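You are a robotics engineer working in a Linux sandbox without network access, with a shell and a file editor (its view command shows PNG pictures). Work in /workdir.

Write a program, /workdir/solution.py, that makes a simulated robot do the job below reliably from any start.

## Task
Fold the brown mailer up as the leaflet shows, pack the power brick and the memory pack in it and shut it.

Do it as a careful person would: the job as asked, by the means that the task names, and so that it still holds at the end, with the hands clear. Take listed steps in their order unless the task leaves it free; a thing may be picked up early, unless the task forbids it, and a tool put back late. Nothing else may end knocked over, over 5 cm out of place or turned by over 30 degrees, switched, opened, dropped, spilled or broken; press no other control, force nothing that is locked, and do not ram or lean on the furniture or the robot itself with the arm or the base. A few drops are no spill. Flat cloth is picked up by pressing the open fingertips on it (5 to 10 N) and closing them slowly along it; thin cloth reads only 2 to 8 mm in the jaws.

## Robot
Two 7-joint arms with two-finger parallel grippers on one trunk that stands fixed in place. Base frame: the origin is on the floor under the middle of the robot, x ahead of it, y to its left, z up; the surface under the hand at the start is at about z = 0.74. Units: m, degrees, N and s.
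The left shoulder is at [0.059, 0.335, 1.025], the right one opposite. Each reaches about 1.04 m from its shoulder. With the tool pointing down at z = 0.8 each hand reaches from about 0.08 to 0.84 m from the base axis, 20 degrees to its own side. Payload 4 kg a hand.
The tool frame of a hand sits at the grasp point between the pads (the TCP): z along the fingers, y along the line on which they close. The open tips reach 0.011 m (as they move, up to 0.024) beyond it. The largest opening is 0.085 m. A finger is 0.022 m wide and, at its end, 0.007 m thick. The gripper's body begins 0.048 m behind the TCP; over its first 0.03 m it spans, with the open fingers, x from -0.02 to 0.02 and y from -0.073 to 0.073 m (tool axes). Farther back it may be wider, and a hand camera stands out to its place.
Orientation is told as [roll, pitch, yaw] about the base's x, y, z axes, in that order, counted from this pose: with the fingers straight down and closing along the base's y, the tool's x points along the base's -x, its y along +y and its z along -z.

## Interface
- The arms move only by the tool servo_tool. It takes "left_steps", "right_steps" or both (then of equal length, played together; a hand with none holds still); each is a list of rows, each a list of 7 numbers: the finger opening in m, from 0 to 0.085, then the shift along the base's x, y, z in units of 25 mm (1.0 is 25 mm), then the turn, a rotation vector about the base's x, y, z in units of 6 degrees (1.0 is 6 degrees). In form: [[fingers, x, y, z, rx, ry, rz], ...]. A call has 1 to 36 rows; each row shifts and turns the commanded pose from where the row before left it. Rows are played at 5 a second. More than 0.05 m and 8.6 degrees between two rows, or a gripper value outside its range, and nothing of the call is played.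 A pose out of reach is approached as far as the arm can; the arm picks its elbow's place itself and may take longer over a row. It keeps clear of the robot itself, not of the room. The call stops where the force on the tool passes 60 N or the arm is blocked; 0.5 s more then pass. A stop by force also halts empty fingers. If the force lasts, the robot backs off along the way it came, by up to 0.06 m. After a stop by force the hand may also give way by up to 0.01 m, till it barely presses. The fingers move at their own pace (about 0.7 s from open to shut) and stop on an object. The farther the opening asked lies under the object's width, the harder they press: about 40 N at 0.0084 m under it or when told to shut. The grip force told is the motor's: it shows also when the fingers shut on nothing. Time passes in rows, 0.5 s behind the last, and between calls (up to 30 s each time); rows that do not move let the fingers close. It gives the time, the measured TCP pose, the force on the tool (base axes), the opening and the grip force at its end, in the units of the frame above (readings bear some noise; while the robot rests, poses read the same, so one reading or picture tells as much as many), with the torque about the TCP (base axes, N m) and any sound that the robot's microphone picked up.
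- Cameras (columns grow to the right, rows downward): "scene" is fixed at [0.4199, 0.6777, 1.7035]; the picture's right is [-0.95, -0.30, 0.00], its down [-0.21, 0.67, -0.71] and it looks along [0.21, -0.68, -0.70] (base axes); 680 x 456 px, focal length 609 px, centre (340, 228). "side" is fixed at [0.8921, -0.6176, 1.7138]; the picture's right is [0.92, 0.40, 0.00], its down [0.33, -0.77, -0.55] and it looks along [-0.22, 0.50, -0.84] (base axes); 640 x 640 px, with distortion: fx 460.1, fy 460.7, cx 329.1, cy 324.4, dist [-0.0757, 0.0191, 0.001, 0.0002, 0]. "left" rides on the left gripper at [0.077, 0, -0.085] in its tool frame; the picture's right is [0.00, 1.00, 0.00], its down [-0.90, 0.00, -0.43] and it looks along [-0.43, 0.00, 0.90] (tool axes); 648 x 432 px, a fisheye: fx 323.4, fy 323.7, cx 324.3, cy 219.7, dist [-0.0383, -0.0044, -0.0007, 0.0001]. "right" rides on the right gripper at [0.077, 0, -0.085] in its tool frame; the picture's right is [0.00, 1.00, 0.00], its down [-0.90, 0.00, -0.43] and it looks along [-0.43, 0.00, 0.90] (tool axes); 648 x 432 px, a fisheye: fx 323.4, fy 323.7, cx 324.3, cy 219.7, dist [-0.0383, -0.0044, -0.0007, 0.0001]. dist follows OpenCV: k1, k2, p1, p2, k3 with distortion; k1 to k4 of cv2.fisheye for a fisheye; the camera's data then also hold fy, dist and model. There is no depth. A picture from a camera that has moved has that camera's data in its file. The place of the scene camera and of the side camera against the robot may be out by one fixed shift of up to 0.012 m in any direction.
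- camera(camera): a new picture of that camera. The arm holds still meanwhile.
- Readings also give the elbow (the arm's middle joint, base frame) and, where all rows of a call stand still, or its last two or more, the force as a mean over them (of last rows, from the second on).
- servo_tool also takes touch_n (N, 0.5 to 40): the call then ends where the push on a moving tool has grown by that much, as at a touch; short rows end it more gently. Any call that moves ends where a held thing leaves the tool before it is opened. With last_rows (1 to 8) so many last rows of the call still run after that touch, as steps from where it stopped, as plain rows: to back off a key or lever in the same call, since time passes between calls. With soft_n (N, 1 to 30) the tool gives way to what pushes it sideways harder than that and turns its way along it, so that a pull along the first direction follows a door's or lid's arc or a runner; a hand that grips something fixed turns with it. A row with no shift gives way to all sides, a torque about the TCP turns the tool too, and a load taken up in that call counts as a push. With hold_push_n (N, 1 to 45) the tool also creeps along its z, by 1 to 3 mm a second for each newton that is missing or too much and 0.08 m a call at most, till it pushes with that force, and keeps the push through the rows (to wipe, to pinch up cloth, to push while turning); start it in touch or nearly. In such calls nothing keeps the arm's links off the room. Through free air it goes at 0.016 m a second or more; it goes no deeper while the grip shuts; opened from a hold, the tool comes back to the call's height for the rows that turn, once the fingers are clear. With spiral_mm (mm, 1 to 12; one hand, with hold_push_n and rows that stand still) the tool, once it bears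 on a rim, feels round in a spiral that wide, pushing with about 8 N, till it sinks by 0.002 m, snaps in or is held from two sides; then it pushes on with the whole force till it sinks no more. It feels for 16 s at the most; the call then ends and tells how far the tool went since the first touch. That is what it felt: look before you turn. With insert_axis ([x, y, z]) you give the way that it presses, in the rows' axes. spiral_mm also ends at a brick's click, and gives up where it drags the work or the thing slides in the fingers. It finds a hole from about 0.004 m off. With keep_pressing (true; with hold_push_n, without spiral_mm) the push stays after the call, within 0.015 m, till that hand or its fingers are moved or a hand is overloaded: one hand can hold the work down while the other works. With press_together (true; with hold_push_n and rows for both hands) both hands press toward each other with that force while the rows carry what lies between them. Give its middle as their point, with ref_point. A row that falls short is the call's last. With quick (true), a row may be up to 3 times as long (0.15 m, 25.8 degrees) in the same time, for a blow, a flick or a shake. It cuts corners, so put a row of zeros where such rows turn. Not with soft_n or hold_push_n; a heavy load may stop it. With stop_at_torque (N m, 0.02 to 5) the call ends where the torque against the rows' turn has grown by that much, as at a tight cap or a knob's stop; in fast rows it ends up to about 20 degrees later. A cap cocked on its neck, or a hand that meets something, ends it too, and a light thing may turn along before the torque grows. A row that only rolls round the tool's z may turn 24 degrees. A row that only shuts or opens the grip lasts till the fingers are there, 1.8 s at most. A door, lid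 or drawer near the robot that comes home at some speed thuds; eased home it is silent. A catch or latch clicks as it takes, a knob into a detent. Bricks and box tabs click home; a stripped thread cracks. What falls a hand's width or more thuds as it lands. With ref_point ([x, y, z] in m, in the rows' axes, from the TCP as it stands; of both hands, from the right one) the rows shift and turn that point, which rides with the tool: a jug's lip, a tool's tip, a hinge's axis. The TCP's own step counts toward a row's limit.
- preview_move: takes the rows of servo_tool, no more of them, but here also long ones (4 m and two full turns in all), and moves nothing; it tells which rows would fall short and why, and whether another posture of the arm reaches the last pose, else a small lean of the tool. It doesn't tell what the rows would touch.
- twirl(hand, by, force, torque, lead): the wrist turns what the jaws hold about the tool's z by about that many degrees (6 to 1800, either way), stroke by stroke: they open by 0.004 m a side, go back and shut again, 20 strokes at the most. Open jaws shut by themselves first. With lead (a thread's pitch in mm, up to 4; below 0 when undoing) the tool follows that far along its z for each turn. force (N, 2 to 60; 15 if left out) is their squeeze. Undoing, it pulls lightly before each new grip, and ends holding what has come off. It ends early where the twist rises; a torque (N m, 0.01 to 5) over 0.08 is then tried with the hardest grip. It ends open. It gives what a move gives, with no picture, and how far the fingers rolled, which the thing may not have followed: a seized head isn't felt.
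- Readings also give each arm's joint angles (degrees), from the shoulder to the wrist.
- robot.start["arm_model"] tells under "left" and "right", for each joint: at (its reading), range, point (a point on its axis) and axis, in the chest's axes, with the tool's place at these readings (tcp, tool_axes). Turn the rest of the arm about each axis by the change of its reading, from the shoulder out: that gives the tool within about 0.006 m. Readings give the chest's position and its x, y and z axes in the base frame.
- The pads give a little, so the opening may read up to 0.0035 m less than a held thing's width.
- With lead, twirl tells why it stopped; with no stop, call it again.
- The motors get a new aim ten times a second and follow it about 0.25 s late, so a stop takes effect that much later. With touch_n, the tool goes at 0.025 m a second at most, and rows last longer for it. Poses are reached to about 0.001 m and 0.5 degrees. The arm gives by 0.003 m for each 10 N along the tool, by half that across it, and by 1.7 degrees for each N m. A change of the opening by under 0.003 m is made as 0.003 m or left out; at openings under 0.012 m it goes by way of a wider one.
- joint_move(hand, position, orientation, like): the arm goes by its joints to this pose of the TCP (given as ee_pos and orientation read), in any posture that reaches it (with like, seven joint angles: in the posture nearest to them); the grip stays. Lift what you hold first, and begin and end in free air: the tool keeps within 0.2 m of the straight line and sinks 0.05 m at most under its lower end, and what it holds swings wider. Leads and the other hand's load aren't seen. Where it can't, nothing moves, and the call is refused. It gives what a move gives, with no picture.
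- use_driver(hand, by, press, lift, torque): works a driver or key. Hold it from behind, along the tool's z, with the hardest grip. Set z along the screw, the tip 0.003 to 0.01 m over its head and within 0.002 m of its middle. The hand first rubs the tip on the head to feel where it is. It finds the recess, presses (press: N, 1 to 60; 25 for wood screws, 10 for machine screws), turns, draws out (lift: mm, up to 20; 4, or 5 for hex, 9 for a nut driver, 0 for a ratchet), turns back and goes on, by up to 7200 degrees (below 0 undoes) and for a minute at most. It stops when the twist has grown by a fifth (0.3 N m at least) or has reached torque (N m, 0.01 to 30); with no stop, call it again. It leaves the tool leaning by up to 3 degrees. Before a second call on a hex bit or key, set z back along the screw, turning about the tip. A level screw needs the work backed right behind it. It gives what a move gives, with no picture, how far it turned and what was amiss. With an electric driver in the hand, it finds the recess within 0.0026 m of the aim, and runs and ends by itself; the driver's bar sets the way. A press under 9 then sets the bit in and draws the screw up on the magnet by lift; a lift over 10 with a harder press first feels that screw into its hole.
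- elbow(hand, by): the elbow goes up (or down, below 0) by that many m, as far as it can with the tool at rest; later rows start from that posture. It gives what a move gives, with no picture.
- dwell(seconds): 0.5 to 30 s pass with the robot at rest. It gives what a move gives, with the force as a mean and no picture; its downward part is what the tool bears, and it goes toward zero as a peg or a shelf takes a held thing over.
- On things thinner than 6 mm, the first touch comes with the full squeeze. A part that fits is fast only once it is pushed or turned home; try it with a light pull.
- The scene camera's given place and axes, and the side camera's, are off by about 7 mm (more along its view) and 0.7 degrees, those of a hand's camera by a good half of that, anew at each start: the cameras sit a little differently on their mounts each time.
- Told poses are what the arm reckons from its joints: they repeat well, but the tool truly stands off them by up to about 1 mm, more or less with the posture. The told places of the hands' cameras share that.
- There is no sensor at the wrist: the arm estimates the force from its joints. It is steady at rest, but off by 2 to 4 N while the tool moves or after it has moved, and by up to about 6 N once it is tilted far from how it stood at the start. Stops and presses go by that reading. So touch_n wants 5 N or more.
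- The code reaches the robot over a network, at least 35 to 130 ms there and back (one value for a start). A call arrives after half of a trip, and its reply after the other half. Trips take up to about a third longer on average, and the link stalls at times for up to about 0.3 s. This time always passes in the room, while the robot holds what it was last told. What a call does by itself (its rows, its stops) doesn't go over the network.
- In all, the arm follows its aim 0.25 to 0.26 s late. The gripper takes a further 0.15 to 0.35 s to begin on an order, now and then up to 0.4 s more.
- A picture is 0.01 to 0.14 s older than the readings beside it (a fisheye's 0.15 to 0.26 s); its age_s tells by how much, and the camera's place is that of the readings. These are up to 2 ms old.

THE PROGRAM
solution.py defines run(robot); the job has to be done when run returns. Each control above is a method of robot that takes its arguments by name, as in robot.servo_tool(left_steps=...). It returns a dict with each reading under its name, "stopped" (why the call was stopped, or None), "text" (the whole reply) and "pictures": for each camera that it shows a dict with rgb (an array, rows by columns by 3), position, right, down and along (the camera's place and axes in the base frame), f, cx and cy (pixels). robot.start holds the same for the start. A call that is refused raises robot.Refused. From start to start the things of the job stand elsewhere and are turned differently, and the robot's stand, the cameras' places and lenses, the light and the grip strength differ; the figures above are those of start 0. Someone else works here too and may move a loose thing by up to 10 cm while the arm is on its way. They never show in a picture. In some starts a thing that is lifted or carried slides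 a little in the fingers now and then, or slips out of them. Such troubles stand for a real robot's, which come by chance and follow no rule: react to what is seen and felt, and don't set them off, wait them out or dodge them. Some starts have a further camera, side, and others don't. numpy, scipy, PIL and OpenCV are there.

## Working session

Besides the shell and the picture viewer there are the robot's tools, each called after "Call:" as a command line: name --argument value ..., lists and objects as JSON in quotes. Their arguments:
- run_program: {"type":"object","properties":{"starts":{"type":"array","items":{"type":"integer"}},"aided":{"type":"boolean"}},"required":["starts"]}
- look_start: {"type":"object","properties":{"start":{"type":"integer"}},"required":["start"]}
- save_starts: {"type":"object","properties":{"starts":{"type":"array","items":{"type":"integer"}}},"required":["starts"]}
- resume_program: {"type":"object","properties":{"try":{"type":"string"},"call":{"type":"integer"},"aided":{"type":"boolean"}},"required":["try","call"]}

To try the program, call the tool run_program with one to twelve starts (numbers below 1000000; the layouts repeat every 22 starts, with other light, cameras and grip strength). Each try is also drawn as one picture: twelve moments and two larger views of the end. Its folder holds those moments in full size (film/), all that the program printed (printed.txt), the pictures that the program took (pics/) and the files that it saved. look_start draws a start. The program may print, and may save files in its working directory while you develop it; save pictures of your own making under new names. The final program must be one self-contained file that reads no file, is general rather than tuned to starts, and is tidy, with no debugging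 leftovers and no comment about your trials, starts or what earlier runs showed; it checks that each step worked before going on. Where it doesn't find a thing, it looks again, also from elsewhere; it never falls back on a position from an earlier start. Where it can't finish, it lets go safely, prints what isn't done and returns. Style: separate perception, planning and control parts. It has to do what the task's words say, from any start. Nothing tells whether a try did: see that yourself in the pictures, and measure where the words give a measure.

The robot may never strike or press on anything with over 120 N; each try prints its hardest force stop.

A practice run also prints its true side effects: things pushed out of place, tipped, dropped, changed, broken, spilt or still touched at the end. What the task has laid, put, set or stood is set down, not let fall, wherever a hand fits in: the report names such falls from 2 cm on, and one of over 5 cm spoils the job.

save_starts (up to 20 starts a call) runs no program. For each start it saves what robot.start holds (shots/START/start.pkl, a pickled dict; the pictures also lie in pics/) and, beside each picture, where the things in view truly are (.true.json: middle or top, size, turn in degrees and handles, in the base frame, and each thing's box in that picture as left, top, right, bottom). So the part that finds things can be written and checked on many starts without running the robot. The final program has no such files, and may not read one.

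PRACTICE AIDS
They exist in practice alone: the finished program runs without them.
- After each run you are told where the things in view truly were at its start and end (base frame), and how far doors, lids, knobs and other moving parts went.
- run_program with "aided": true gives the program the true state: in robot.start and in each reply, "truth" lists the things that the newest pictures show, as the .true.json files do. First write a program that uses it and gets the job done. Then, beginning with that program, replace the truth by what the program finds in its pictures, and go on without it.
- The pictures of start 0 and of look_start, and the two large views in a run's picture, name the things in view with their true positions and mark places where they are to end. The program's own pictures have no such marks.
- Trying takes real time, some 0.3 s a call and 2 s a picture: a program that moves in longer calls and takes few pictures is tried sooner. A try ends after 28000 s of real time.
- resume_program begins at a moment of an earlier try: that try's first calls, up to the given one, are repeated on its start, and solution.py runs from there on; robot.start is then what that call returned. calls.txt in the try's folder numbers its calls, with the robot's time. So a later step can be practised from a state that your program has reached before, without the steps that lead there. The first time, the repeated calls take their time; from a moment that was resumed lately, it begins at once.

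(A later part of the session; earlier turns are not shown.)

```bash
cd /workdir && sed -n 341,667p parts/2_planning.py
```

```text
    columns = np.array(table, float).T
    return [np.interp(angle, columns[0], column) for column in columns[1:]]


HALF_RAISED = 35


def plan_front_wall(mailer):
    """The right finger lifts the overhanging wall and folds it well past upright."""
    frame, x = mailer.frame, 28

    def lifting(angle):
        lean = np.interp(angle, (30, 90), (35, 45))
        if angle < 90 - lean:
            point = on_panel("front", {"front": angle}, x, -129.4, -1.4)
            point = point + 22 * np.array([0, sin(lean), -cos(lean)])
        else:
            radius = np.interp(angle, (50, 100), (46, 50))
            point = on_panel("front", {"front": angle}, x, -61.4 - radius, -1.4)
        return frame.tip(point, frame.attitude(270, lean), edge=-11)

    start = 40 if mailer.angle("front") > HALF_RAISED else -6
    outside = lifting(start).shifted(frame.vector([0, -22, 0]))
    return [*hold_down(mailer, "left", -28, 32, frame.attitude(180, 15)), Look("right"),
            travel("right", outside.raised(150), outside.raised(50), outside),
            move("right", *map(lifting, np.linspace(start, 140, 22)), stride=10), Wait(5),
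            move("right", *map(lifting, np.linspace(140, 62, 9)), stride=15),
            move("right", lifting(62).backed(40).raised(70)), Release("left", 130)]


def wall_grip(mailer, hand, radius=42, opening=0.0, lift=0.0, tilt=0.0, pivot=245):
    """Jaws astride the front wall; `tilt` tips the mailer up about a line `pivot` to its side."""
    frame, angle = mailer.frame, mailer.angle("front")
    tipping = rotation(frame.vector([0, -tilt, 0]))
    edge = frame.point([-pivot * np.sign(tilt), 0, 0])
    point = frame.point(on_panel("front", mailer.angles, 0, -61.4 - radius))
    attitude = frame.attitude(outward(hand), 90 - angle, 270)
    return Pose(edge + tipping @ (point - edge) + lift * UP, tipping @ attitude, opening)


def take_wall(mailer, hand):
    return [travel(hand, wall_grip(mailer, hand, 200, 45), wall_grip(mailer, hand, 125, 45)),
            move(hand, wall_grip(mailer, hand, opening=45), stride=20),
            move(hand, wall_grip(mailer, hand), settle=4), Gripped(hand, 1, 7)]


def leave_wall(mailer, hand):
    return [move(hand, wall_grip(mailer, hand), stride=10, turn=3),
            move(hand, wall_grip(mailer, hand, opening=45), settle=3),
            move(hand, wall_grip(mailer, hand, 125, 45))]


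def plan_carry(mailer, goal):
    """Slide and turn the mailer by its front wall."""
    way = [mailer.at(mailer.frame.toward(goal, part)) for part in np.linspace(0, 1, 7)]
    return [*take_wall(mailer, "right"),
            move("right", *[wall_grip(on_way, "right", lift=1.5) for on_way in way],
                 stride=20, turn=5, settle=1),
            *leave_wall(way[-1], "right"), move("right", wall_grip(way[-1], "right", 200, 45))]


SCOOP_LEAN = 55
SCOOP_HEIGHT = 1.5 + 22 * sin(SCOOP_LEAN)


def plan_back_wall(mailer):
    """The right hand tips the lid up, the left finger gets under the flap and swings it over."""
    frame = mailer.frame
    attitude = frame.attitude(270, SCOOP_LEAN, 90)

    def scoop(y, z):
        return frame.tip((40, y, z), attitude, edge=11)

    def swinging(angle):
        x, y, depth = scheduled([(5, 40, 289, 26), (50, -40, 275, 36)], angle)
        return against(frame, attitude, *outer_face("flap", {"back": angle}, x, y), depth)

    tipped = wall_grip(mailer, "right", lift=2, tilt=15)
    return [*take_wall(mailer, "right"), move("right", tipped, turn=5),
            travel("left", scoop(345, 170), scoop(345, 60)),
            move("left", scoop(340, SCOOP_HEIGHT), scoop(289, SCOOP_HEIGHT), stride=20),
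            *leave_wall(mailer, "right"),
            *hold_down(mailer, "right", -142, -20, frame.attitude(180, 48), above=90),
            move("left", *map(swinging, np.linspace(8, 146, 20)), stride=30), Wait(5),
            move("left", *map(swinging, np.linspace(146, 62, 11)), stride=35),
            move("left", swinging(62).backed(70)), Release("right", 130)]


EAR_ATTITUDES = {
    "back": [(0, 180, 54, 4), (45, 180, 54, 0), (90, 180, 50, -5), (120, 180, 30, -35),
             (150, 180, 30, -60)],
    "front": [(0, 90, 36, -14), (45, 80, 38, -5), (90, 65, 38, 0), (120, 55, 25, 0),
              (150, 70, 8, 0)],
}


EAR_SQUARE = 72


def plan_ears(mailer, hand, overfold=150):
    """One finger sweeps the ears on its side inward, far enough for them to rest square."""
    frame, side, other = mailer.frame, SIDE[hand], OTHER[hand]
    steps = [*hold_down(mailer, other, -55 * side, -5, frame.attitude(outward(other), 18)),
             Look(hand)]
    for wall, end in (("back", 1), ("front", -1)):
        ear = f"{hand} {wall} ear"
        if mailer.angle(ear) >= EAR_SQUARE:
            continue

        def sweeping(angle, gap=0):
            y = end * (61.4 + np.interp(angle, (0, 90), (15, 18)))
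            point, normal = outer_face(ear, {**mailer.angles, ear: angle}, 145 * side, y)
            heading, lean, toward = scheduled(EAR_ATTITUDES[wall], angle)
            attitude = frame.attitude(outward(hand, heading), lean, outward(hand, toward))
            return against(frame, attitude, point + gap * normal, normal)

        behind = sweeping(0, 20)
        steps += [travel(hand, behind.shifted(frame.vector([50 * side, 0, 75])),
                         behind.shifted(frame.vector([30 * side, 0, 20])), behind),
                  move(hand, *map(sweeping, np.linspace(0, overfold, 17)), stride=12), Wait(4),
                  move(hand, *map(sweeping, np.linspace(overfold, 70, 9)), stride=15),
                  move(hand, sweeping(70).backed(100))]
    return steps + [Release(other, 130)]


def plan_outer_wall(mailer, hand):
    """The other hand tips this side up, and a finger gets under it and raises it."""
    frame, side, other = mailer.frame, SIDE[hand], OTHER[hand]
    attitude = frame.attitude(outward(other), SCOOP_LEAN, outward(hand))
    pivot = 103 if mailer.angle(f"{other} outer") > 20 else 245

    def scoop(x, z):
        return frame.tip((side * x, 0, z), attitude, edge=11)

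    def raising(angle):
        x, depth = scheduled([(7, 224, 26), (50, 215, 36)], angle)
        face = outer_face(f"{hand} inner", {f"{hand} outer": angle}, side * x, 0)
        return against(frame, attitude, *face, depth)

    tipped = wall_grip(mailer, other, lift=2, tilt=side * np.degrees(55 / (245 + pivot)),
                       pivot=pivot)
    return [*take_wall(mailer, other), move(other, tipped, turn=5),
            travel(hand, scoop(285, 120), scoop(275, 60)),
            move(hand, scoop(270, SCOOP_HEIGHT), scoop(224, SCOOP_HEIGHT), stride=20),
            move(other, wall_grip(mailer, other), stride=10, turn=3),
            *leave_wall(mailer.folded({"front": 89}), other),
            *hold_down(mailer, other, 10 * side, -5, frame.attitude(outward(other), 8), above=120),
            move(hand, *map(raising, np.linspace(10, 92, 13)), stride=25), Wait(4),
            move(hand, *map(raising, np.linspace(92, 36, 7)), stride=30),
            move(hand, raising(36).backed(60)), Release(other, 130)]


def plan_brace(mailer, hand):
    """Two fingertips land on the ears of one side and draw front and back wall upright."""
    frame = mailer.frame

    def on_ears(front, back, depth):
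        rear = on_panel("back", {"back": back}, 0, 126.4, 29)[1:]
        fore = on_panel("front", {"front": front}, 0, -126.4, 28)[1:]
        y, z = (rear + fore) / 2
        attitude = frame.attitude(outward(hand), bearing(rear - fore), 270)
        opening = min(85, np.linalg.norm(rear - fore) - 14)
        return frame.tip((102 * SIDE[hand], y, z - depth), attitude, opening)

    start = (mailer.angle("front"), mailer.angle("back"))
    return [travel(hand, on_ears(*start, -50), settle=4), travel(hand, on_ears(*start, -6)),
            move(hand, on_ears(*start, 11), stride=6, settle=2),
            *[move(hand, on_ears(*walls, 11), settle=1)
              for walls in np.linspace(start, (91, 91), 7)[1:]]]


def plan_inner_wall(mailer, hand):
    """Open jaws roll the inner wall over the ears and pinch it home; a press seats its tabs."""
    frame, side, other = mailer.frame, SIDE[hand], OTHER[hand]

    def jaws(x, z, opening, lean=0.0):
        """The inner finger's gripping edge at (x, z)."""
        middle = (side * (x + opening / 2 * cos(lean)), -8, z - opening / 2 * sin(lean))
        return frame.tip(middle, frame.attitude(270, lean, outward(hand)), opening)

    def knuckling(x, z, lean):
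        """The back of the inner finger at (x, z)."""
        return jaws(x + 7 * cos(lean), z - 7 * sin(lean), 56, lean)

    def raising(angle):
        """While the wall lies flatter than the finger, its free edge bears on the finger."""
        slope = max(angle, 68)
        return knuckling(103.3 + 142 * cos(angle) - 20 * cos(slope) + 1.4 * sin(angle),
                         1.4 + 142 * sin(angle) - 20 * sin(slope) - 1.4 * cos(angle), 22)

    def tipping(angle):
        radius = np.interp(angle, (0, 90), (52, 50))
        return knuckling(103.3 - radius * sin(angle) + 1.4 * cos(angle),
                         69.4 + radius * cos(angle) + 1.4 * sin(angle),
                         np.interp(angle, (0, 75), (22, 6)))

    def shoving(angle, gap=0):
        """The outer finger's gripping edge on the outer wall, the bent part between the jaws."""
        (x, _, z), normal = outer_face("right outer", {"right outer": angle}, 153, 0)
        lean = max(90 - angle, 22)
        return jaws(x + gap * normal[0] - 85 * cos(lean), z + gap * normal[2] + 85 * sin(lean),
                    85, lean)

    def lowering(angle, radius):
        x = 96.4 - radius * cos(angle) - 1.4 * sin(angle)
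        z = 68.4 - radius * sin(angle) + 1.4 * cos(angle)
        opening = min(56, np.interp(angle, (0, 60), (114, 105.5)) - x)
        return jaws(x, z, opening, np.interp(angle, (0, 50), (6, 0)))

    def pinching(opening):
        return jaws(104.7 - max(opening, 10), 13, max(opening, 10)).opened(opening)

    def seating(z):
        return frame.tip((97 * side, -8, z), frame.attitude(270))

    outer = mailer.angle(f"{hand} outer")
    steps = [*hold_down(mailer, other, -58 * side, -8, frame.attitude(outward(other), 7)), Look(hand)]
    if mailer.angle(f"{hand} top") + mailer.angle(f"{hand} inner") < 60:
        start, level = min(60, outer - 5), tipping(90)
        steps += [travel(hand, raising(start).shifted(frame.vector([30 * side, 0, 80])),
                         raising(start).shifted(frame.vector([15 * side, 0, 5]))),
                  move(hand, *map(raising, np.linspace(start, 90, 6)),
                       *map(tipping, range(15, 76, 15)), stride=12, settle=1)]
    else:
        astride, level = shoving(outer, 6), jaws(53, 76, 56, 20)
        steps += [travel(hand, astride.backed(60).raised(70), astride.backed(60), settle=3),
                  move(hand, astride, *map(shoving, np.linspace(outer, 90, 6)), stride=10, settle=1),
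                  move(hand, level, settle=3)]
    if min(mailer.angle("front"), mailer.angle("back")) < 86:
        steps += [Release(other, 100), *plan_brace(mailer, other)]
    downward = ((12, 40), (24, 41), (36, 43), (48, 46), (56, 50), (62, 55), (68, 59))
    return steps + [
        move(hand, level, *[lowering(*place) for place in downward[:-1]], stride=6),
        move(hand, lowering(*downward[-1]), stride=6, settle=1),
        move(hand, *[pinching(opening) for opening in np.repeat((26, 21, 16, 11, 0), 2)], settle=3),
        move(hand, pinching(0).opened(30), settle=4), move(hand, pinching(0).opened(30).backed(85)),
        travel(hand, seating(90), settle=3), travel(hand, seating(76)),
        move(hand, seating(62), seating(56), stride=5, settle=3), move(hand, seating(130)),
        Release(other, 130)]


WING_ATTITUDES = [(0, 90, 35, 10), (45, 60, 35, -10), (90, 10, 35, -40), (130, -20, 38, -65),
                  (165, -20, 42, -80)]


def plan_wing(mailer, hand):
    """One finger sweeps a wing of the standing lid inward, far enough for it to rest square."""
    frame, side, other = mailer.frame, SIDE[hand], OTHER[hand]
    wing = f"{hand} wing"
    overfold = 163 if mailer.angle(wing) < 70 else 167

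    def sweeping(angle, gap=0):
        x = side * (92.2 + np.interp(angle, (90, 165), (42, 46)))
        point, normal = outer_face(wing, {**mailer.angles, wing: angle}, x, 181.5)
        heading, lean, toward = scheduled(WING_ATTITUDES, angle)
        attitude = frame.attitude(outward(hand, heading), lean, outward(hand, toward))
        return against(frame, attitude, point + gap * normal, normal, 14)

    start = max(0, min(60, mailer.angle(wing) - 20))
    behind = sweeping(start, 15)
    holding = frame.attitude(outward(other), 20, outward(other, -25))
    return [*hold_down(mailer, other, -55 * side, -63, holding, z=69.4, above=90), Look(hand),
            travel(hand, behind.shifted(frame.vector([80 * side, 0, 50])),
                   behind.shifted(frame.vector([40 * side, 0, 0])), behind),
            move(hand, *map(sweeping, np.linspace(start, overfold, 17)), stride=12), Wait(4),
            move(hand, *map(sweeping, np.linspace(overfold, 72, 9)), stride=15),
            move(hand, sweeping(72).backed(100)), Release(other, 100)]


def hold_side_wall(mailer):
    attitude = mailer.frame.attitude(180, 24)
    return [*hold_down(mailer, "left", -109.6, -15, attitude, z=68.5, above=70), Look("right")]


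def plan_flap(mailer):
    """A fingertip on the flap's free edge buckles it forward while the lid stays up."""
    frame, lid = mailer.frame, mailer.angle("lid")

    def on_edge(lean_of_lid, angle, z):
        angles = {**mailer.angles, "lid": lid + lean_of_lid, "flap": angle}
        point = on_panel("flap", angles, 15, 310.5, np.interp(angle, (12, 45), (1.4, -1.4)))
        attitude = frame.attitude(270, np.interp(angle, (0, 108), (12, 18)))
        return frame.tip(point + z * UP, attitude, edge=np.interp(angle, (0, 108), (0, -1)))

    start = mailer.angle("flap")
    buckling = [(5, 4, -4), (3, 12, -8), (2, 18, -11), (1, 26, -12), (0, 40, -7), (0, 55, -3),
                (0, 70, -2), (0, 85, -2), (0, 97, -2), (0, 108, -2)]
    if start > 12:
        buckling = [(0, angle, -3) for angle in np.linspace(start, 108, 9)]
    over = on_edge(0, start, 22)
    return [*hold_side_wall(mailer),
            travel("right", over.shifted(frame.vector([115, -70, 8])), over, on_edge(0, start, 8)),
            move("right", on_edge(0, start, -3), stride=4, settle=1),
            move("right", *[on_edge(*place) for place in buckling], stride=4), Wait(3),
            move("right", *[on_edge(0, angle, 1) for angle in np.linspace(108, 52, 6)], stride=10),
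            move("right", on_edge(0, 52, 1).backed(40)), Release("left", 100)]


def plan_lid(mailer, opening=50, radius=37):
    """The front finger keeps the flap tucked while the rear one brings the lid down."""
    frame = mailer.frame

    def across(lean):
        return np.array([0, cos(lean), sin(lean)])

    def front_finger_at(point, lean):
        return frame.tip(point + across(lean) * opening / 2, frame.attitude(0, lean, 270), opening)

    def on_flap(lid, flap, gap=0):
        lean = np.interp(lid, (10, 68), (8, 25))
        point, normal = outer_face("flap", {"back": 90, "lid": lid, "flap": flap}, 0, 249 + radius)
        return front_finger_at(point + normal * (gap + max(0, 7 * across(lean) @ normal)), lean)

    def on_lid(y, z, lean):
        return front_finger_at([0, y, z] - opening * across(lean), lean)

    lid, flap = mailer.angle("lid") + mailer.angle("back") - 90, mailer.angle("flap") - 5
    above = on_flap(lid, flap, 25)
    return [*hold_side_wall(mailer),
            travel("right", above.shifted(frame.vector([115, -50, 25])),
                   above.shifted(frame.vector([0, -25, 15])), above, on_flap(lid, flap, 6)),
            move("right", *[on_flap(lid, angle) for angle in np.linspace(flap, 105, 5)],
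                 *[on_flap(angle, 111) for angle in np.linspace(min(lid + 6, 55), 63, 9)],
                 on_flap(68, 108), stride=6, settle=1),
            move("right", on_lid(-18, 96, 22), on_lid(-30, 93, 16), on_lid(-34, 82, 12),
                 on_lid(-36, 66, 8), stride=6), Wait(4),
            move("right", on_lid(-36, 90, 8), on_lid(-36, 190, 8), stride=20), Release("left", 100)]
```

```bash
cd /workdir && cat parts/3_items.py parts/4_control.py
```

```text
# ======================================================================================
# Planning: the things to be packed
# ======================================================================================

class FreeRoom:
    """Distances on the table top from a set of outlines."""

    CELL, CORNER, SHAPE = 5.0, np.array([0.0, -900.0]), (260, 360)

    def __init__(self, outlines):
        free = np.ones(self.SHAPE, np.uint8)
        for outline in outlines:
            cv2.fillPoly(free, [np.rint(self.cells(outline)[:, ::-1]).astype(np.int32)], 0)
        self.distances = self.CELL * ndimage.distance_transform_edt(free)

    def cells(self, points):
        return (np.asarray(points)[:, :2] - self.CORNER) / self.CELL

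    def at(self, points):
        return ndimage.map_coordinates(self.distances, self.cells(points).T, order=1, mode="nearest")

    def around(self, item):
        corners = item.corners()
        return self.at(np.linspace(corners, np.roll(corners, 1, 0), 8).reshape(-1, 3)).min()


def room_for_hand(poses, mailer, items):
    """The least gap that a hand on these poses keeps to the mailer and the items."""
    obstacles = [item._replace(length=part * item.length, width=item.width * side)
                 .corners(item.height)
                 for item in items for part in np.linspace(0, 1, 12) for side in np.linspace(0, 1, 6)]
    for mask, turn, shift in zip(PANEL_MASKS, *placements(mailer)):
        obstacles.append(BLANK_GRID.points[::3, ::3, :2][mask[::3, ::3]] @ turn[:, :2].T + shift)
    spheres = np.vstack([hand_spheres(pose) for pose in poses])
    return np.min(cKDTree(np.vstack(obstacles)).query(spheres[:, :3])[0] - spheres[:, 3])


def folding_ground(slide_frames, table):
    """Outlines of all that the mailer and the low hands will pass over."""
    edge, sideways, work = overhang_frame(table), sideways_frame(table), work_frame(table)
    parts = np.linspace(0, 1, 9)
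    places = [Mailer(frame, {}) for frame in slide_frames]
    places += [Mailer(edge.toward(sideways, part), {"front": 70}) for part in parts]
    places += [Mailer(sideways.toward(work, part), {"front": 70, "back": 60}) for part in parts]
    return [outline for mailer in places for outline in mailer.outlines().values()] + [
        sideways.point([(-15, 280, 0), (95, 280, 0), (95, 500, 0), (-15, 500, 0)]),
        work.point([(-450, -55, 0), (450, -55, 0), (450, 55, 0), (300, 110, 0), (-300, 110, 0),
                    (-450, 55, 0)])]


def packing_ground(table):
    return [packing_frame(table).point([(-250, -150, 0), (250, -150, 0), (250, 260, 0), (-250, 260, 0)])]


def in_box(item, mailer):
    return (np.abs(mailer.frame.local(item.frame.origin)[:2]) < (95, 55)).all()


def stowed(item, mailer):
    """Whether the item lies in the box and leaves room for the lid's wings and flap."""
    corners = mailer.frame.local(item.corners())[:, :2]
    return ((corners > (-95, -53)) & (corners < (95, 68))).all()


def hand_for(item):
    return "left" if item.frame.y > 40 else "right"


def azimuth(hand, frame):
    return bearing(frame.origin - SHOULDER[hand])


def parking_place(item, room, table):
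    """The nearest free place, with the item turned so that it is easily taken for packing."""
    hand = hand_for(item)
    spots = np.mgrid[table.front + 70:table.back - 60:10,
                     table.right + 150:table.left - 75:10].reshape(2, -1).T
    reach = np.linalg.norm(spots - SHOULDER[hand][:2], axis=1)
    cost = (np.linalg.norm(spots - item.frame.origin[:2], axis=1)
            + 40 * np.maximum(0, 80 - room.at(spots))
            + 3 * np.maximum(0, np.abs(reach - 520) - 140))
    spot = Frame(*spots[np.argmin(cost)], 0)
    place = Frame(spot.x, spot.y, azimuth(hand, spot) + 135 * SIDE[hand])
    if room.around(item.at(place)) < 10:
        raise Trouble(f"there is no room to lay the {item.name} aside")
    return place


def item_grip(item, heading, lean, support=0.0):
    """Jaws shut across the item; the wrist leans along it, to the camera's side if positive."""
    height = support + 4.6 + 11 * sin(abs(lean))
    pose = item.frame.tip((0, 0, height), item.frame.attitude(heading, lean), item.width)
    return pose.opened(item.width - 9)


def pick_up(item, hand, grip, lift, opening=80):
    wide = grip.opened(opening)
    return [travel(hand, wide.raised(230), wide.raised(110), settle=2,
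                   about=azimuth(hand, item.frame)), Look(hand),
            move(hand, wide, stride=25), move(hand, grip, settle=4),
            Gripped(hand, item.width - 5, item.width + 5), move(hand, grip.raised(lift), stride=25)]


def set_down(item, hand, grip, play):
    loose = grip.opened(item.width + play)
    return [move(hand, grip.raised(10), stride=20), move(hand, grip, stride=5, settle=1),
            move(hand, loose, settle=4), move(hand, loose.backed(130), stride=25)]


def plan_parking(item, place, heading, lean, flip):
    hand = hand_for(item)
    grip = item_grip(item.at(place), flip, lean)
    return [*pick_up(item, hand, item_grip(item, heading, lean), 40),
            travel(hand, grip.raised(40), about=azimuth(hand, place)),
            *set_down(item, hand, grip, 25)]


def plan_drawing_near(item, lean):
    """A fingertip behind an item that lies too far away to be gripped pulls it closer."""
    hand = hand_for(item)
    frame = Frame(item.frame.x, item.frame.y, azimuth(hand, item.frame))
    behind = frame.local(item.corners())[:, 0].max() + 8 + item.height * sin(lean) / cos(lean)
    attitude = frame.attitude(90 * SIDE[hand], lean, 180)

    def at(x, z):
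        return frame.tip((x, 0, z), attitude)

    return [travel(hand, at(behind - 120, 200), at(behind - 60, 110), settle=2), Look(hand),
            move(hand, at(behind, 50), at(behind, 9), stride=20),
            move(hand, at(behind - 150, 9), stride=10),
            move(hand, at(behind - 140, 9), at(behind - 140, 130))]


def plan_packing(item, mailer, x, heading, lean):
    """Lay the item in the box `x` from its middle, coming in sideways under the lid's wings."""
    hand, frame = hand_for(item), mailer.frame
    place = Frame(*frame.point((x, 4 + item.slid, 0))[:2], frame.yaw)
    grip = item_grip(item.at(place), 270, lean, CARD)

    def over(sideways, forward, z):
        return grip.shifted(frame.vector([sideways, -forward, z]))

    if in_box(item, mailer):
        return [*pick_up(item, hand, item_grip(item, heading, lean, CARD), 72, item.width + 14),
                travel(hand, over(0, 4, 72)), *set_down(item, hand, grip, 7)]
    taken, aside = item_grip(item, heading, lean), SIDE[hand] * frame.local(item.frame.origin)[0]
    beside = taken.shifted(frame.vector([SIDE[hand] * max(0, 260 - aside), 0, 0]))
    lift = 40 if aside > 170 else 110
    return [*pick_up(item, hand, taken, lift), move(hand, beside.raised(lift)),
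            travel(hand, over(260 * SIDE[hand] - x, 12, lift), settle=2), Look(hand, held=True),
            move(hand, over(190 * SIDE[hand] - x, 12, 92), over(0, 12, 92), over(0, 4, 72)),
            *set_down(item, hand, grip, 7)]


def plan_nudge(item, mailer, x):
    """A finger shifts an item in the box toward the right wall, to `x`."""
    frame, hand = mailer.frame, "right"
    start = frame.local(item.corners())[:, 0].min() - 16

    def at(x, y, z):
        return frame.tip((x, y, z), frame.attitude(270, 12))

    end = x - item.width / 2 - 7
    return [travel(hand, at(230, -40, 150), at(start, -30, 130), at(start, 4, 80)),
            move(hand, at(start, 4, 10), stride=25), move(hand, at(end, 4, 10), stride=10),
            move(hand, at(end - 5, 4, 10), at(end - 5, -30, 130))]


# ======================================================================================
# Control
# ======================================================================================

HOLDING_FORCE = 25.0
MOST_ROWS = 36
NEAREST_WALL = -540.0


class Arms:
    """Plays steps on the robot and keeps track of where each hand is told to be."""

    def __init__(self, robot):
        self.robot, self.reading = robot, robot.start
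        chest = np.array(robot.start["chest position"]), np.array(robot.start["chest axes"])
        self.models = {hand: Arm(robot.start["arm_model"][hand], *chest) for hand in HANDS}
        self.aims = {hand: self.measured(hand) for hand in HANDS}
        self.grips, self.trails, self.preloads = {}, {}, {}
        self.wall, self.clicks = NEAREST_WALL, 0

    def measured(self, hand):
        turn = Rotation.from_euler("xyz", self.reading[f"{hand}_orientation"], degrees=True)
        return Pose(1000 * np.array(self.reading[f"{hand}_ee_pos"]), turn.as_matrix() @ TOOL_DOWN,
                    1000 * self.reading[f"{hand}_gripper_width"])

    def force(self, hand):
        return np.array(self.reading[f"{hand}_contact_force"])

    def posture(self, hand):
        return np.array(self.reading[f"{hand}_joint angles"])

    def heading(self, hand):
        """The hand's heading, with the whole turns that its wrist has made."""
        aim = self.aims[hand]
        wound = bearing(wrist_from_shoulder(hand, aim)) + SIDE[hand] * self.posture(hand)[6]
        return wrap(tilt_and_heading(aim.attitude)[2], wound)

    def anchor(self, hand):
        """Count further moves from where the hand really is."""
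        self.aims[hand] = self.measured(hand).opened(self.aims[hand].opening)

    def picture(self, camera):
        return self.robot.camera(camera=camera)["pictures"][camera]

    def play(self, step):
        if isinstance(step, Move):
            self.move(step)
        elif isinstance(step, Press):
            self.press(*step)
        elif isinstance(step, Release):
            self.release(*step)
        elif isinstance(step, Gripped):
            self.grips[step.hand], self.trails[step.hand] = step, [self.aims[step.hand]]
            self.check_grips()
        else:
            self.reading = self.robot.dwell(seconds=step.seconds)

    def move(self, step, most_calls=24):
        """Play a Move, in as many calls as it takes."""
        rest = step
        for _ in range(most_calls):
            rows, _ = rows_of(rest, self.aims, {hand: self.heading(hand) for hand in HANDS})
            count = len(next(iter(rows.values())))
            done = self.servo_clear_of_wall({hand: (poses + poses[-1:] * step.settle)[:MOST_ROWS]
                                             for hand, poses in rows.items()})
            if done == count + step.settle:
                break
            rest = step._replace(travel=False, paths={hand: poses[min(done, count - 1):]
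                                                      for hand, poses in rows.items()})
        else:
            raise Trouble("the move keeps being cut short")
        for hand in step.paths if step.travel else ():
            self.anchor(hand)

    def servo_clear_of_wall(self, rows):
        """Play rows until the right elbow comes near the wall, then draw that elbow in."""
        poses = rows.get("right", [])
        clear = rows_clear_of_wall(self.models["right"], self.posture("right"), poses, self.wall)
        if clear == len(poses):
            return self.servo(rows)
        done = self.servo({hand: poses[:clear] for hand, poses in rows.items()}) if clear else 0
        before = self.reading["right_elbow"][1]
        self.reading = self.robot.elbow(hand="right", by=0.04)
        if self.reading["right_elbow"][1] < before + 0.003:
            raise Trouble("the right arm has no room beside the wall")
        return done

    def servo(self, rows):
        """Play one call; tell how many rows are done."""
        steps = {}
        for hand, poses in rows.items():
            steps[f"{hand}_steps"] = [
                [float(np.clip(pose.opening, 0, 85)) / 1000,
                 *((pose.point - last.point) / 25).tolist(),
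                 *(rotation_between(last.attitude, pose.attitude) / 6).tolist()]
                for last, pose in zip([self.aims[hand]] + poses, poses)]
            if poses[-1].opening != self.aims[hand].opening:
                self.grips.pop(hand, None)
        self.reading = self.robot.servo_tool(**steps)
        self.aims.update({hand: poses[-1] for hand, poses in rows.items()})
        text, stopped = self.reading["text"], self.reading["stopped"]
        last_row = re.search(r"stopped in row (\d+)", text)
        done = int(last_row.group(1)) - 1 if last_row else len(poses) - bool(stopped)
        self.clicks += str(self.reading.get("heard")).count("click")
        for hand in self.grips:
            self.trails[hand] += rows.get(hand, [])[:done]
        shortfalls = [1000 * float(metres) for metres in re.findall(r"short by ([\d.]+) m", text)]
        for hand in HANDS if stopped else rows if shortfalls else ():
            self.anchor(hand)
        self.check_grips()
        if max(shortfalls, default=0) > 6:
            raise Trouble("a pose is out of reach")
        if stopped and "held thing left" not in stopped:
            raise Trouble(stopped)
        for hand, preload in self.preloads.items() if stopped else ():
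            self.move(move(hand, self.aims[hand].shifted(preload), stride=8, settle=1))
        return done

    def check_grips(self):
        for hand, least, most in list(self.grips.values()):
            if not least <= self.measured(hand).opening <= most:
                del self.grips[hand]
                raise Trouble(f"the {hand} hand does not hold what it should")

    def press(self, hand, pose):
        idle, aim = self.force(hand), pose.raised(-8)
        self.move(move(hand, aim, stride=6, settle=2))
        for _ in range(2):
            push = self.force(hand) - idle
            aim = aim.shifted(np.r_[push[:2] / 2, (push[2] - HOLDING_FORCE) / 1.6])
            self.move(move(hand, aim, stride=5, settle=2))
            if abs(self.measured(hand).point[2] - pose.point[2]) > 8:
                raise Trouble(f"the {hand} hand did not land on the card")
        self.preloads[hand] = aim.point - self.measured(hand).point

    def release(self, hand, height):
        self.preloads.pop(hand, None)
        pose = self.measured(hand).opened(self.aims[hand].opening)
        self.move(move(hand, pose.raised(3), pose.raised(20), stride=10))
        self.move(move(hand, pose.raised(height), stride=30))

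    def take_posture(self, hand, posture, halvings=2):
        """Swing the elbow with the hand at rest; a swing that is refused is made in two halves."""
        aim = self.aims[hand]
        angles = Rotation.from_matrix(aim.attitude @ TOOL_DOWN).as_euler("xyz", degrees=True)
        try:
            self.reading = self.robot.joint_move(
                hand=hand, position=(aim.point / 1000).tolist(), orientation=angles.tolist(),
                like=np.asarray(posture, float).tolist())
            self.anchor(hand)
        except self.robot.Refused:
            if not halvings:
                raise
            for goal in ((self.posture(hand) + posture) / 2, posture):
                self.take_posture(hand, goal, halvings - 1)

    def withdraw(self):
        """Put back what is gripped and draw both hands back, one that holds down last."""
        for hand in list(self.grips):
            with suppress(Trouble):
                self.move(move(hand, *self.trails[hand][::-1], settle=1))
        holding, self.grips, self.preloads = list(self.preloads), {}, {}
        for hand in sorted(HANDS, key=holding.__contains__):
            pose = self.measured(hand)
            if pose.point[2] < TABLE_TOP + 290:
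                gripping = pose.opening > self.aims[hand].opening + 1.5
                pose = pose.opened(pose.opening + 12 * gripping)
                with suppress(Trouble):
                    self.move(move(hand, pose, settle=3))
                    self.move(move(hand, pose.backed(90), stride=20))
```

```bash
cd /workdir && cat parts/5_job.py; cat dev/build.py; cat dev/tail.py; cat dev/tables.json
```

```text
# ======================================================================================
# The job
# ======================================================================================

TRIES = 3
WALLS = ("back", "front")


class Job:
    """The leaflet's steps in order; each is planned from a fresh look and checked afterward."""

    def __init__(self, robot):
        self.refused = robot.Refused
        self.arms, self.eyes = Arms(robot), Eyes()
        self.table, self.mailer, self.items, self.last_views = None, None, {}, []

    def stages(self):
        return [("finding the blank and the two things", self.survey),
                ("sliding the blank to the table's edge", self.slide_blank),
                ("raising the front wall", self.raise_front),
                ("raising the back wall", self.raise_back),
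                ("folding the ears in", self.fold_ears),
                ("rolling the side walls over the ears", self.roll_side_walls),
                ("packing the two things", self.pack),
                ("folding the lid's wings", self.fold_wings),
                ("shutting the lid", self.shut)]

    # ---- looking

    def watch_poses(self):
        middle = middle_of(self.mailer) if self.mailer else (540, 20)
        return {hand: watch_pose(hand, middle) for hand in HANDS}

    def rest(self):
        for hand, pose in self.watch_poses().items():
            self.arms.play(travel(hand, *way_out(hand, self.arms.aims[hand], self.mailer), pose,
                                  settle=2))

    def views(self, hands=HANDS):
        return [self.eyes.view(hand, self.arms.picture(hand)) for hand in hands]

    def views_from(self, hand, poses):
        """Pictures from each of the poses in turn."""
        for pose in poses:
            self.arms.play(travel(hand, pose, settle=2))
            yield from self.views([hand])

    def search(self, hand):
        views = list(self.views_from(hand, search_poses(hand)))
        self.rest()
        return views

    def survey(self):
        self.arms.play(Move({hand: [pose] for hand, pose in self.watch_poses().items()},
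                            settle=2, travel=True))
        for hand in HANDS:
            self.arms.take_posture(hand, USUAL_POSTURE)
        views = self.views()
        for hand in HANDS:
            views += self.views_from(hand, search_poses(hand))
        self.mailer = self.eyes.find_blank(views)
        if self.mailer is None:
            raise Trouble("the blank is not to be seen")
        for hand in HANDS:
            self.rest()
            views += self.views_from(hand, calibration_poses(hand, middle_of(self.mailer)))
        self.rest()
        self.mailer = self.eyes.calibrate(views, self.mailer)
        self.table = self.eyes.find_table(views, self.mailer)
        self.arms.wall = self.table.right
        self.last_views = views
        for item in ITEMS:
            self.find(item)

    def look(self, expected=None):
        """Find the mailer anew; `expected` holds the angles of panels that were worked on."""
        self.rest()
        self.last_views = self.views()
        seen = self.eyes.find_mailer(self.last_views, self.mailer, expected or {})
        if seen is None:
            views = self.last_views + [view for hand in HANDS for view in self.search(hand)]
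            seen = self.eyes.find_mailer(views, self.mailer, expected or {})
        if seen is None:
            raise Trouble("the mailer is not to be seen")
        self.mailer = seen

    def find(self, item):
        """Find an item in the last pictures, else in new ones from elsewhere."""
        views = list(self.last_views)
        seen = self.eyes.find_item(views, item, self.mailer)
        for hand in sorted(HANDS, key=lambda hand: item.frame is None or hand != hand_for(item)):
            if seen is None:
                views += self.search(hand)
                seen = self.eyes.find_item(views, item, self.mailer)
        if seen is None:
            raise Trouble(f"the {item.name} is not to be seen")
        self.items[item.name] = seen
        return seen

    # ---- acting

    def route_of(self, hand, steps):
        return route(steps, hand, self.arms.aims[hand], self.arms.heading(hand))

    def postures_for(self, steps):
        """For each hand, the posture to take first (or None) and the margin that it leaves."""
        return {hand: choose_posture(self.arms.models[hand], hand, self.arms.posture(hand),
                                     self.route_of(hand, steps), self.table) for hand in HANDS}

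    def others(self, item):
        return [other for other in self.items.values() if other.name != item.name]

    def feasible(self, steps, item):
        """Whether the arm can follow the steps, and the hand touches nothing but the item."""
        poses = self.route_of(hand_for(item), steps)
        return (room_for_hand(poses, self.mailer, self.others(item)) > 0
                and min(margin for _, margin in self.postures_for(steps).values()) > 15)

    def carry_out(self, plan, subject, look_again):
        """Play `plan(subject)`; at a Look the rest is planned anew from what is seen."""
        steps = plan(subject)
        try:
            for hand, (posture, _) in self.postures_for(steps).items():
                if posture is not None:
                    self.arms.take_posture(hand, posture)
            for index in range(len(steps)):
                if isinstance(steps[index], Look):
                    subject = look_again(steps[index], subject, self.views([steps[index].hand]))
                    steps = plan(subject)
                else:
                    self.arms.play(steps[index])
        except (Trouble, self.refused) as trouble:
            print(f"Trying again: {trouble}")
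            self.arms.withdraw()

    def check_mailer(self, _, mailer, views):
        if not self.eyes.unmoved(views, mailer):
            raise Trouble("the mailer has moved")
        return mailer

    def check_item(self, look, item, views):
        if look.held:
            slid = self.eyes.slide_in_hand(views[0], item, self.arms.measured(look.hand))
            if abs(slid) > 25:
                raise Trouble(f"the {item.name} is held too far from its middle")
            return item._replace(slid=slid)
        seen = self.eyes.find_item(views, item, self.mailer)
        if (seen is None or not seen.frame.near(item.frame, 30, 25)
                or hand_for(seen) != hand_for(item)):
            raise Trouble(f"the {item.name} has moved")
        return seen

    def work_on_mailer(self, plan, expected=None, goal=None):
        self.carry_out(plan, self.mailer, self.check_mailer)
        self.mailer = self.mailer.at(goal or self.mailer.frame)
        self.look(expected)

    def work_on_item(self, item, plans):
        """Carry out the first of the plans that is feasible; tell if there was one."""
        plan = next((plan for plan in plans if self.feasible(plan(item), item)), None)
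        if plan:
            self.carry_out(plan, item, self.check_item)
            self.look()
            self.find(item)
        return plan is not None

    def bring(self, goal, distance=25, turn=10):
        for _ in range(TRIES):
            if self.mailer.frame.near(goal, distance, turn):
                return
            self.work_on_mailer(partial(plan_carry, goal=goal), goal=goal)
        if not self.mailer.frame.near(goal, 2 * distance, 2 * turn):
            raise Trouble("the mailer could not be brought into place")

    def fold(self, plan, place, expected, least):
        """Repeat a fold until each panel in `least` stands at that angle or more."""
        for tries in range(TRIES + 1):
            if all(self.mailer.angle(panel) >= angle for panel, angle in least.items()):
                return
            if tries < TRIES:
                place()
                self.work_on_mailer(plan, expected)
        raise Trouble(f"the {' and the '.join(least)} did not stay folded")

    # ---- the stages

    def lay_aside(self, item, ground):
        others = [other.corners() for other in self.others(item)]
        place = parking_place(item, FreeRoom(ground + others), self.table)
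        plans = [partial(plan_parking, place=place, heading=heading, lean=lean, flip=flip)
                 for lean in (0, 18, -18, 32, -32) for heading in (0, 180) for flip in (0, 180)]
        plans += [partial(plan_drawing_near, lean=lean) for lean in (30, 42, 54)]
        if not self.work_on_item(item, plans):
            raise Trouble(f"the {item.name} is out of reach")

    def slide_blank(self):
        goal, strokes = overhang_frame(self.table), []
        for _ in range(14):
            arrived = self.mailer.frame.near(goal, 7, 3)
            if arrived or not strokes or not self.mailer.frame.near(strokes[0][1][0], 12, 4):
                strokes = [] if arrived else plan_slide(self.mailer.frame, goal, self.table)
            ground = folding_ground([frame for _, frames in strokes for frame in frames], self.table)
            room = FreeRoom(ground)
            in_the_way = [item for item in self.items.values() if room.around(item) < 20]
            if in_the_way:
                self.lay_aside(in_the_way[0], ground)
            elif arrived:
                return
            else:
                nooks, frames = strokes.pop(0)
                self.work_on_mailer(partial(plan_stroke, nooks=nooks, frames=frames[1:]),
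                                    goal=frames[-1])
                for name, item in self.items.items():
                    self.items[name] = self.eyes.find_item(self.last_views, item, self.mailer) or item
        raise Trouble("the blank did not get to the table's edge")

    def raise_front(self):
        def place():
            if self.mailer.angle("front") <= HALF_RAISED:
                self.slide_blank()

        self.fold(plan_front_wall, place, {"front": 79}, {"front": 68})

    def raise_back(self):
        self.fold(plan_back_wall, partial(self.bring, sideways_frame(self.table), 20, 6),
                  {"back": 72}, {"back": 58})

    def bring_to_work(self):
        self.bring(work_frame(self.table))

    def bring_to_packing(self):
        self.bring(packing_frame(self.table), 30)

    def fold_ears(self):
        for hand in HANDS[::-1]:
            ears = [f"{hand} {wall} ear" for wall in WALLS]
            self.fold(partial(plan_ears, hand=hand), self.bring_to_work,
                      dict.fromkeys(ears, 86), dict.fromkeys(ears, EAR_SQUARE))

    def roll_side_walls(self):
        for hand in HANDS[::-1]:
            self.fold(partial(plan_outer_wall, hand=hand), self.bring_to_work,
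                      {f"{hand} outer": 45, "front": 78}, {f"{hand} outer": 30})
        for hand in HANDS[::-1]:
            self.roll_side_wall(hand)

    def roll_side_wall(self, hand):
        """Both tabs should be heard to click; if not, the wall is pressed home once more."""
        plan, clicks = partial(plan_inner_wall, hand=hand), self.arms.clicks
        wall = {f"{hand} outer": 90, f"{hand} top": 92, f"{hand} inner": 87}
        expected, least = {**wall, "front": 90, "back": 90}, dict(zip(wall, (80, 65, 65)))
        self.fold(plan, self.bring_to_work, expected, least)
        if self.arms.clicks < clicks + 2:
            self.work_on_mailer(plan, expected)
            self.fold(plan, self.bring_to_work, expected, least)

    def make_room(self, item):
        """Move the box away from an item that lies too close to it, and lay the item aside."""
        frame, gap = self.mailer.frame, self.mailer.frame.y - item.frame.y
        if abs(gap) < 230:
            self.bring(Frame(frame.x, frame.y + np.sign(gap) * min(200, 280 - abs(gap)), frame.yaw))
        self.lay_aside(self.find(item), packing_ground(self.table))

    def put_in(self, item, x):
        for _ in range(2 * TRIES):
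            self.bring_to_packing()
            item = self.find(item)
            if stowed(item, self.mailer):
                return item
            plans = [partial(plan_packing, mailer=self.mailer, x=x, heading=heading, lean=lean)
                     for lean in (18, 28) for heading in (0, 180)]
            if not self.work_on_item(item, plans):
                if in_box(item, self.mailer):
                    return item
                self.make_room(item)
        raise Trouble(f"the {item.name} did not get into the box")

    def pack(self):
        memory = self.put_in(MEMORY, 16)
        for _ in range(TRIES):
            if self.mailer.frame.local(memory.corners())[:, 0].min() < 16:
                self.work_on_mailer(partial(plan_nudge, memory, x=49))
                memory = self.find(memory)
        self.put_in(BRICK, -16)

    def fold_wings(self):
        for hand in HANDS[::-1]:
            self.fold(partial(plan_wing, hand=hand), self.bring_to_packing,
                      {f"{hand} wing": 91}, {f"{hand} wing": 84})

    def shut(self):
        self.fold(plan_flap, self.bring_to_packing, {"flap": 62}, {"flap": 45})
        self.fold(plan_lid, self.bring_to_packing, {"lid": 90, "flap": 90}, {"lid": 84})


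def run(robot):
    job = Job(robot)
    stages = job.stages()
    for index, (name, stage) in enumerate(stages):
        try:
            stage()
        except (Trouble, robot.Refused) as trouble:
            print(f"Stopped: {trouble}. Not done: {', '.join(name for name, _ in stages[index:])}.")
            with suppress(Trouble, robot.Refused):
                job.arms.withdraw()
                job.rest()
            return
    print("The mailer is folded, packed and shut.")
import sys,glob
# build.py final | dev [truth 0/1] [first] [last]
src=''.join(open(f).read() for f in sorted(glob.glob('/workdir/parts/*.py')))
a=sys.argv[1:]
if a[0]!='final':
    t,f,l=(list(map(int,a[1:]))+[1,0,9][len(a)-1:])
    src+=f'\nTRUTH,FIRST,LAST={t},{f},{l}\n'+open('/workdir/dev/tail.py').read()
open('/workdir/solution.py' if a[0] in('final','dev') else f'/workdir/dev/{a[0]}.py','w').write(src)


# ---------------------------------------------------------------- development tail
import os, json, pickle, time, builtins, traceback, inspect
_log = open('log.txt', 'w') if '/runs/' in os.getcwd() else None
def log(*a): builtins.print(*a, file=_log, flush=True)
def print(*a):
    builtins.print(*a)
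    if _log: log('>>>', *a)
TRUE_NAMES = {'front wall': 'front', 'back wall': 'back', 'lid': 'lid', 'tuck flap': 'flap'}
for _h in HANDS:
    TRUE_NAMES.update({f'{_h} front ear': f'{_h} front ear', f'{_h} back ear': f'{_h} back ear', f'{_h} lid wing': f'{_h} wing',
                       f'{_h} outer wall': f'{_h} outer', f'{_h} wall top': f'{_h} top', f'{_h} inner wall': f'{_h} inner'})
def short(n): return ''.join(w[0] for w in n.split()).upper() if ' ' in n else n
def fmt(m): return f"({m.frame.x:.1f},{m.frame.y:.1f},{m.frame.yaw:.1f}) " + ' '.join(f'{short(k)}={v:.0f}' for k, v in m.angles.items() if abs(v) > 1.5)
class Spy:
    """Logs every call and keeps the truth."""
    def __init__(s, robot):
        s.robot, s.Refused, s.n, s.truth, s.last = robot, robot.Refused, 0, {}, robot.start
        start = robot.start
        if 'left_ee_pos' not in start: start = dict(robot.dwell(seconds=0.5))
        if 'arm_model' not in start:
            k = int(os.getcwd().split('start')[-1].split('_')[0].split('/')[0]) if _log else 0
            start = dict(start, arm_model=pickle.load(open(f'/workdir/shots/{k % 22}/start.pkl', 'rb'))['arm_model'])
        s.start = s.last = start; s.note(start); s.looks = []
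    def note(s, r):
        for t in r.get('truth') or []: s.truth[t['name'].replace('brown mailer ', '')] = dict(t, n=s.n)
    def mailer(s):
        m = s.truth['brown mailer']; A = [(0, 0)]; B = [m['centre'][:2]]
        for n, p in {'right outer wall': (103.3, 0), 'front wall': (0, -61.4), 'back wall': (0, 61.4), 'left outer wall': (-103.3, 0)}.items():
            t = s.truth.get(n)
            if t and t['n'] == m['n']: A.append(p); B.append(t['pivot'][:2])
        A = np.array(A, float); B = np.array(B) * 1000; yaw = m['yaw']
        if len(A) >= 4:
            a = A - A.mean(0); b = B - B.mean(0)
            yaw += np.clip(wrap(np.degrees(np.arctan2(np.sum(a[:, 0] * b[:, 1] - a[:, 1] * b[:, 0]), np.sum(a * b))) - yaw), -0.5, 0.5)
        c = B.mean(0) - rotation(UP * yaw)[:2, :2] @ A.mean(0)
        return Mailer(Frame(*c, yaw), {v: s.truth[k]['now'] for k, v in TRUE_NAMES.items() if k in s.truth})
    def __getattr__(s, name):
        f = getattr(s.robot, name)
        def call(**kw):
            try: r = f(**kw)
            except s.Refused as e: log('   REFUSED', name, e); raise
            s.n += 1; s.note(r)
            if name == 'camera':
                if _log and s.truth:
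                    with open('looks.jsonl', 'a') as o: o.write(json.dumps({'n': s.n, 'camera': kw['camera'], 'truth': s.truth, 'hands': {k: v for k, v in s.last.items() if k.split('_', 1)[-1] in ('ee_pos', 'orientation', 'gripper_width', 'joint angles')}}) + '\n')
                return r
            if _log:
                with open('calls.jsonl', 'a') as o: o.write(json.dumps({'n': s.n, 'name': name, 'kw': kw, 'r': {k: v for k, v in r.items() if k.split('_', 1)[-1] in ('ee_pos', 'orientation', 'gripper_width', 'joint angles', 'elbow', 'contact_force', 'stopped', 't')}, 'keys': [k for k in r if k not in s.start]}, default=lambda x: np.asarray(x).tolist()) + '\n')
            s.last = r; o = f"[{s.n}] {r['t']:.0f}s {name[:5]}"
            M = s.mailer() if 'brown mailer' in s.truth else None
            F = M.frame if M else BASE
            for h in HANDS:
                if h + '_steps' in kw or kw.get('hand') == h:
                    R = Rotation.from_euler('xyz', r[h + '_orientation'], degrees=True).as_matrix() @ TOOL_DOWN
                    p = F.local(np.array(r[h + '_ee_pos']) * 1000 + R[:, 2] * fingertip_reach(r[h + '_gripper_width'] * 1000))
                    o += f" {h[0].upper()}{len(kw.get(h + '_steps', ''))}({p[0]:.0f},{p[1]:.0f},{p[2]:.0f}) f{np.round(np.array(r[h + '_contact_force']) @ F.axes).astype(int).tolist()} g{r[h + '_gripper_width'] * 1000:.0f} e{r[h + '_elbow'][1] * 1000:.0f}".replace(', ', ',')
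            if M:
                t = fmt(M) + (f" tilt{s.truth['brown mailer']['tilt']}" if s.truth['brown mailer'].get('tilt') else '')
                new = [w for w in t.split() if w not in getattr(s, 'words_', None) or []] if 'words_' in s.__dict__ else t.split()
                s.words_ = t.split(); o += ' | ' + ' '.join(new)
            if _log: log(o)
            known = ('hardest press', 'stops so far', 'mean force', 'still pressing', 'ee_pos', 'orientation', 'contact_force', 'torque', 'gripper_', 'joint angles', 'elbow', 'chest', 't:')
            for l in r['text'].split('\n'):
                if not any(k in l.split(':')[0] + ':' for k in known) and 'allow a turn' not in l and l not in ('taken', ''): log('   !', l[:200])
            return r
        return call
TABLES = json.load(open('/workdir/dev/tables.json')) if os.path.exists('/workdir/dev/tables.json') else {}
def err(a, b, k=1): return f'[{a.x - b.x:+.1f} {a.y - b.y:+.1f} {wrap(k * (a.yaw - b.yaw)) / k:+.1f}]'
class TruthEyes(Eyes):
    """TRUTH 1: the truth steers, 2: only compared."""
    spy = None; layout = 0
    def calibrate(s, views, blank):
        m = Eyes.calibrate(s, views, blank); t = s.spy.mailer(); log('  calibrated', err(m.frame, t.frame), json.dumps({h: np.round(v, 3).tolist() for h, v in s.mounts.items()})); return t if TRUTH == 1 else m
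    def find_table(s, views, blank):
        t = Eyes.find_table(s, views, blank) if views else Table(*TABLES[str(s.layout)]); log('  table', np.round(t, 1).tolist()); return t
    def find_mailer(s, views, mailer, expected):
        t = s.spy.mailer()
        if _log:
            with open('finds.jsonl', 'a') as o: o.write(json.dumps({'n': s.spy.n, 'views': len(views), 'frame': [mailer.frame.x, mailer.frame.y, mailer.frame.yaw], 'angles': mailer.angles, 'expected': expected, 'mounts': {h: v.tolist() for h, v in s.mounts.items()}}) + '\n')
        if TRUTH == 1: log('  look', fmt(t)); return t
        m = Eyes.find_mailer(s, views, mailer, expected)
        if m is None: log('  look', fmt(t), 'NONE', s.quality); return m
        log('  look', fmt(t), f'q{s.quality[1]:.2f}', 'ERR', err(m.frame, t.frame), ' '.join(f'{short(k)}{m.angle(k) - v:+.0f}' for k, v in t.angles.items() if abs(m.angle(k) - v) > 2.5)); return m
    def unmoved(s, views, mailer):
        if _log:
            with open('finds.jsonl', 'a') as o: o.write(json.dumps({'n': s.spy.n, 'views': 1, 'frame': [mailer.frame.x, mailer.frame.y, mailer.frame.yaw], 'angles': mailer.angles, 'expected': {}, 'mounts': {h: v.tolist() for h, v in s.mounts.items()}}) + '\n')
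        ok = Eyes.unmoved(s, views, mailer); log('  unmoved', ok, round(s.quality[1], 2), err(mailer.frame, s.spy.mailer().frame)); return ok
    def slide_in_hand(s, view, item, pose):
        d = Eyes.slide_in_hand(s, view, item, pose); t = s.spy.truth[item.name]
        true = (np.array(t['centre']) * 1000 - pose.backed(-fingertip_reach(item.width)).point)
        log('  slid', round(d, 1), 'true', round(true @ unit(pose.attitude[:, 0] * (1, 1, 0)), 1), 'z', round(true[2], 1), t.get('tilt') or ''); return d
    def find_item(s, views, item, mailer):
        seen = Eyes.find_item(s, views, item, mailer) if views else None
        t = s.spy.truth.get(item.name)
        if t is None: log('  item', item.name, 'no truth', seen and (seen.frame.x, seen.frame.y)); return seen
        true = item.at(Frame(t['centre'][0] * 1000, t['centre'][1] * 1000, wrap(2 * t['yaw'], 2 * item.frame.yaw if item.frame else 0) / 2))
        log('  item', item.name, t['centre'], t['yaw'], t.get('tilt') or '', 'ERR', seen and err(seen.frame, true.frame, 2), np.round(getattr(s, 'score', 0), 2), 'narrow' if seen and seen.width < 30 else '')
        return true if TRUTH == 1 else seen
def layout_of_run():
    return int(re.search(r'start(\d+)', os.getcwd()).group(1)) % 22
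def logged(job):
    for name in ('carry_out',):
        f = getattr(job, name)
        def g(plan, *a, f=f):
            log('==', getattr(getattr(plan, 'func', plan), '__name__', ''), {k: (round(v.x), round(v.y), round(v.yaw)) if isinstance(v, Frame) else v for k, v in getattr(plan, 'keywords', {}).items() if k not in ('mailer', 'nooks', 'frames')},
                {h: (None if q is None else np.round(q).astype(int).tolist(), round(m)) for h, (q, m) in job.postures_for(plan(a[0])).items()})
            return f(plan, *a)
        setattr(job, name, g)
    return job
def run(robot, layout=None):
    spy = Spy(robot); job = logged(Job(spy)); t0 = time.time()
    if TRUTH:
        job.eyes = TruthEyes(); job.eyes.spy = spy; job.eyes.layout = layout_of_run() if layout is None else layout
    stages = job.stages()
    try:
        if FIRST:
            job.table = job.eyes.find_table(None, None); job.arms.wall = job.table.right; job.mailer = spy.mailer(); job.items = {i.name: job.eyes.find_item(None, i, None) for i in ITEMS if i.name in spy.truth}; job.look()
        for name, stage in stages[FIRST:LAST]:
            log('#####', name, f'real {time.time() - t0:.0f}s'); stage()
        log('##### END', f'real {time.time() - t0:.0f}s', fmt(job.mailer))
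    except Exception:
        log(traceback.format_exc()); log('##### FAILED', f'real {time.time() - t0:.0f}s')
    return job
{"0": [463.2755684367151, 975.0, -753.2725183874729, 528.8814878885173], "1": [363.6303570006301, 888.0, -700.3292323031206, 583.0053531239481], "2": [413.9468994668085, 906.0, -597.3606846108164, 683.1081645116113], "3": [363.8394909358025, 885.0, -752.4153127638482, 529.8059615705582], "4": [313.5156456975207, 834.0, -547.1314996081057, 730.6947105818322], "5": [415.4366162891573, 924.0, -697.8214013358859, 576.3311531271509], "6": [313.8818454349219, 807.0, -597.9722351706508, 679.4234680108231], "7": [461.2195871692492, 963.0, -656.0751222359482, 628.559762457196], "8": [363.86864970646104, 864.0, -596.7027355749873, 681.4261169701424], "9": [314.50597652993537, 810.0, -747.8824110828749, 528.0213896839837], "10": [412.5698065611287, 903.0, -601.3465191757489, 683.0752537402981], "11": [400, 880, -650, 600], "12": [400, 880, -650, 600], "13": [400, 880, -650, 600], "14": [400, 880, -650, 600], "15": [400, 880, -650, 600], "16": [400, 880, -650, 600], "17": [400, 880, -650, 600], "18": [400, 880, -650, 600], "19": [400, 880, -650, 600], "20": [400, 880, -650, 600], "21": [400, 880, -650, 600]}
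```

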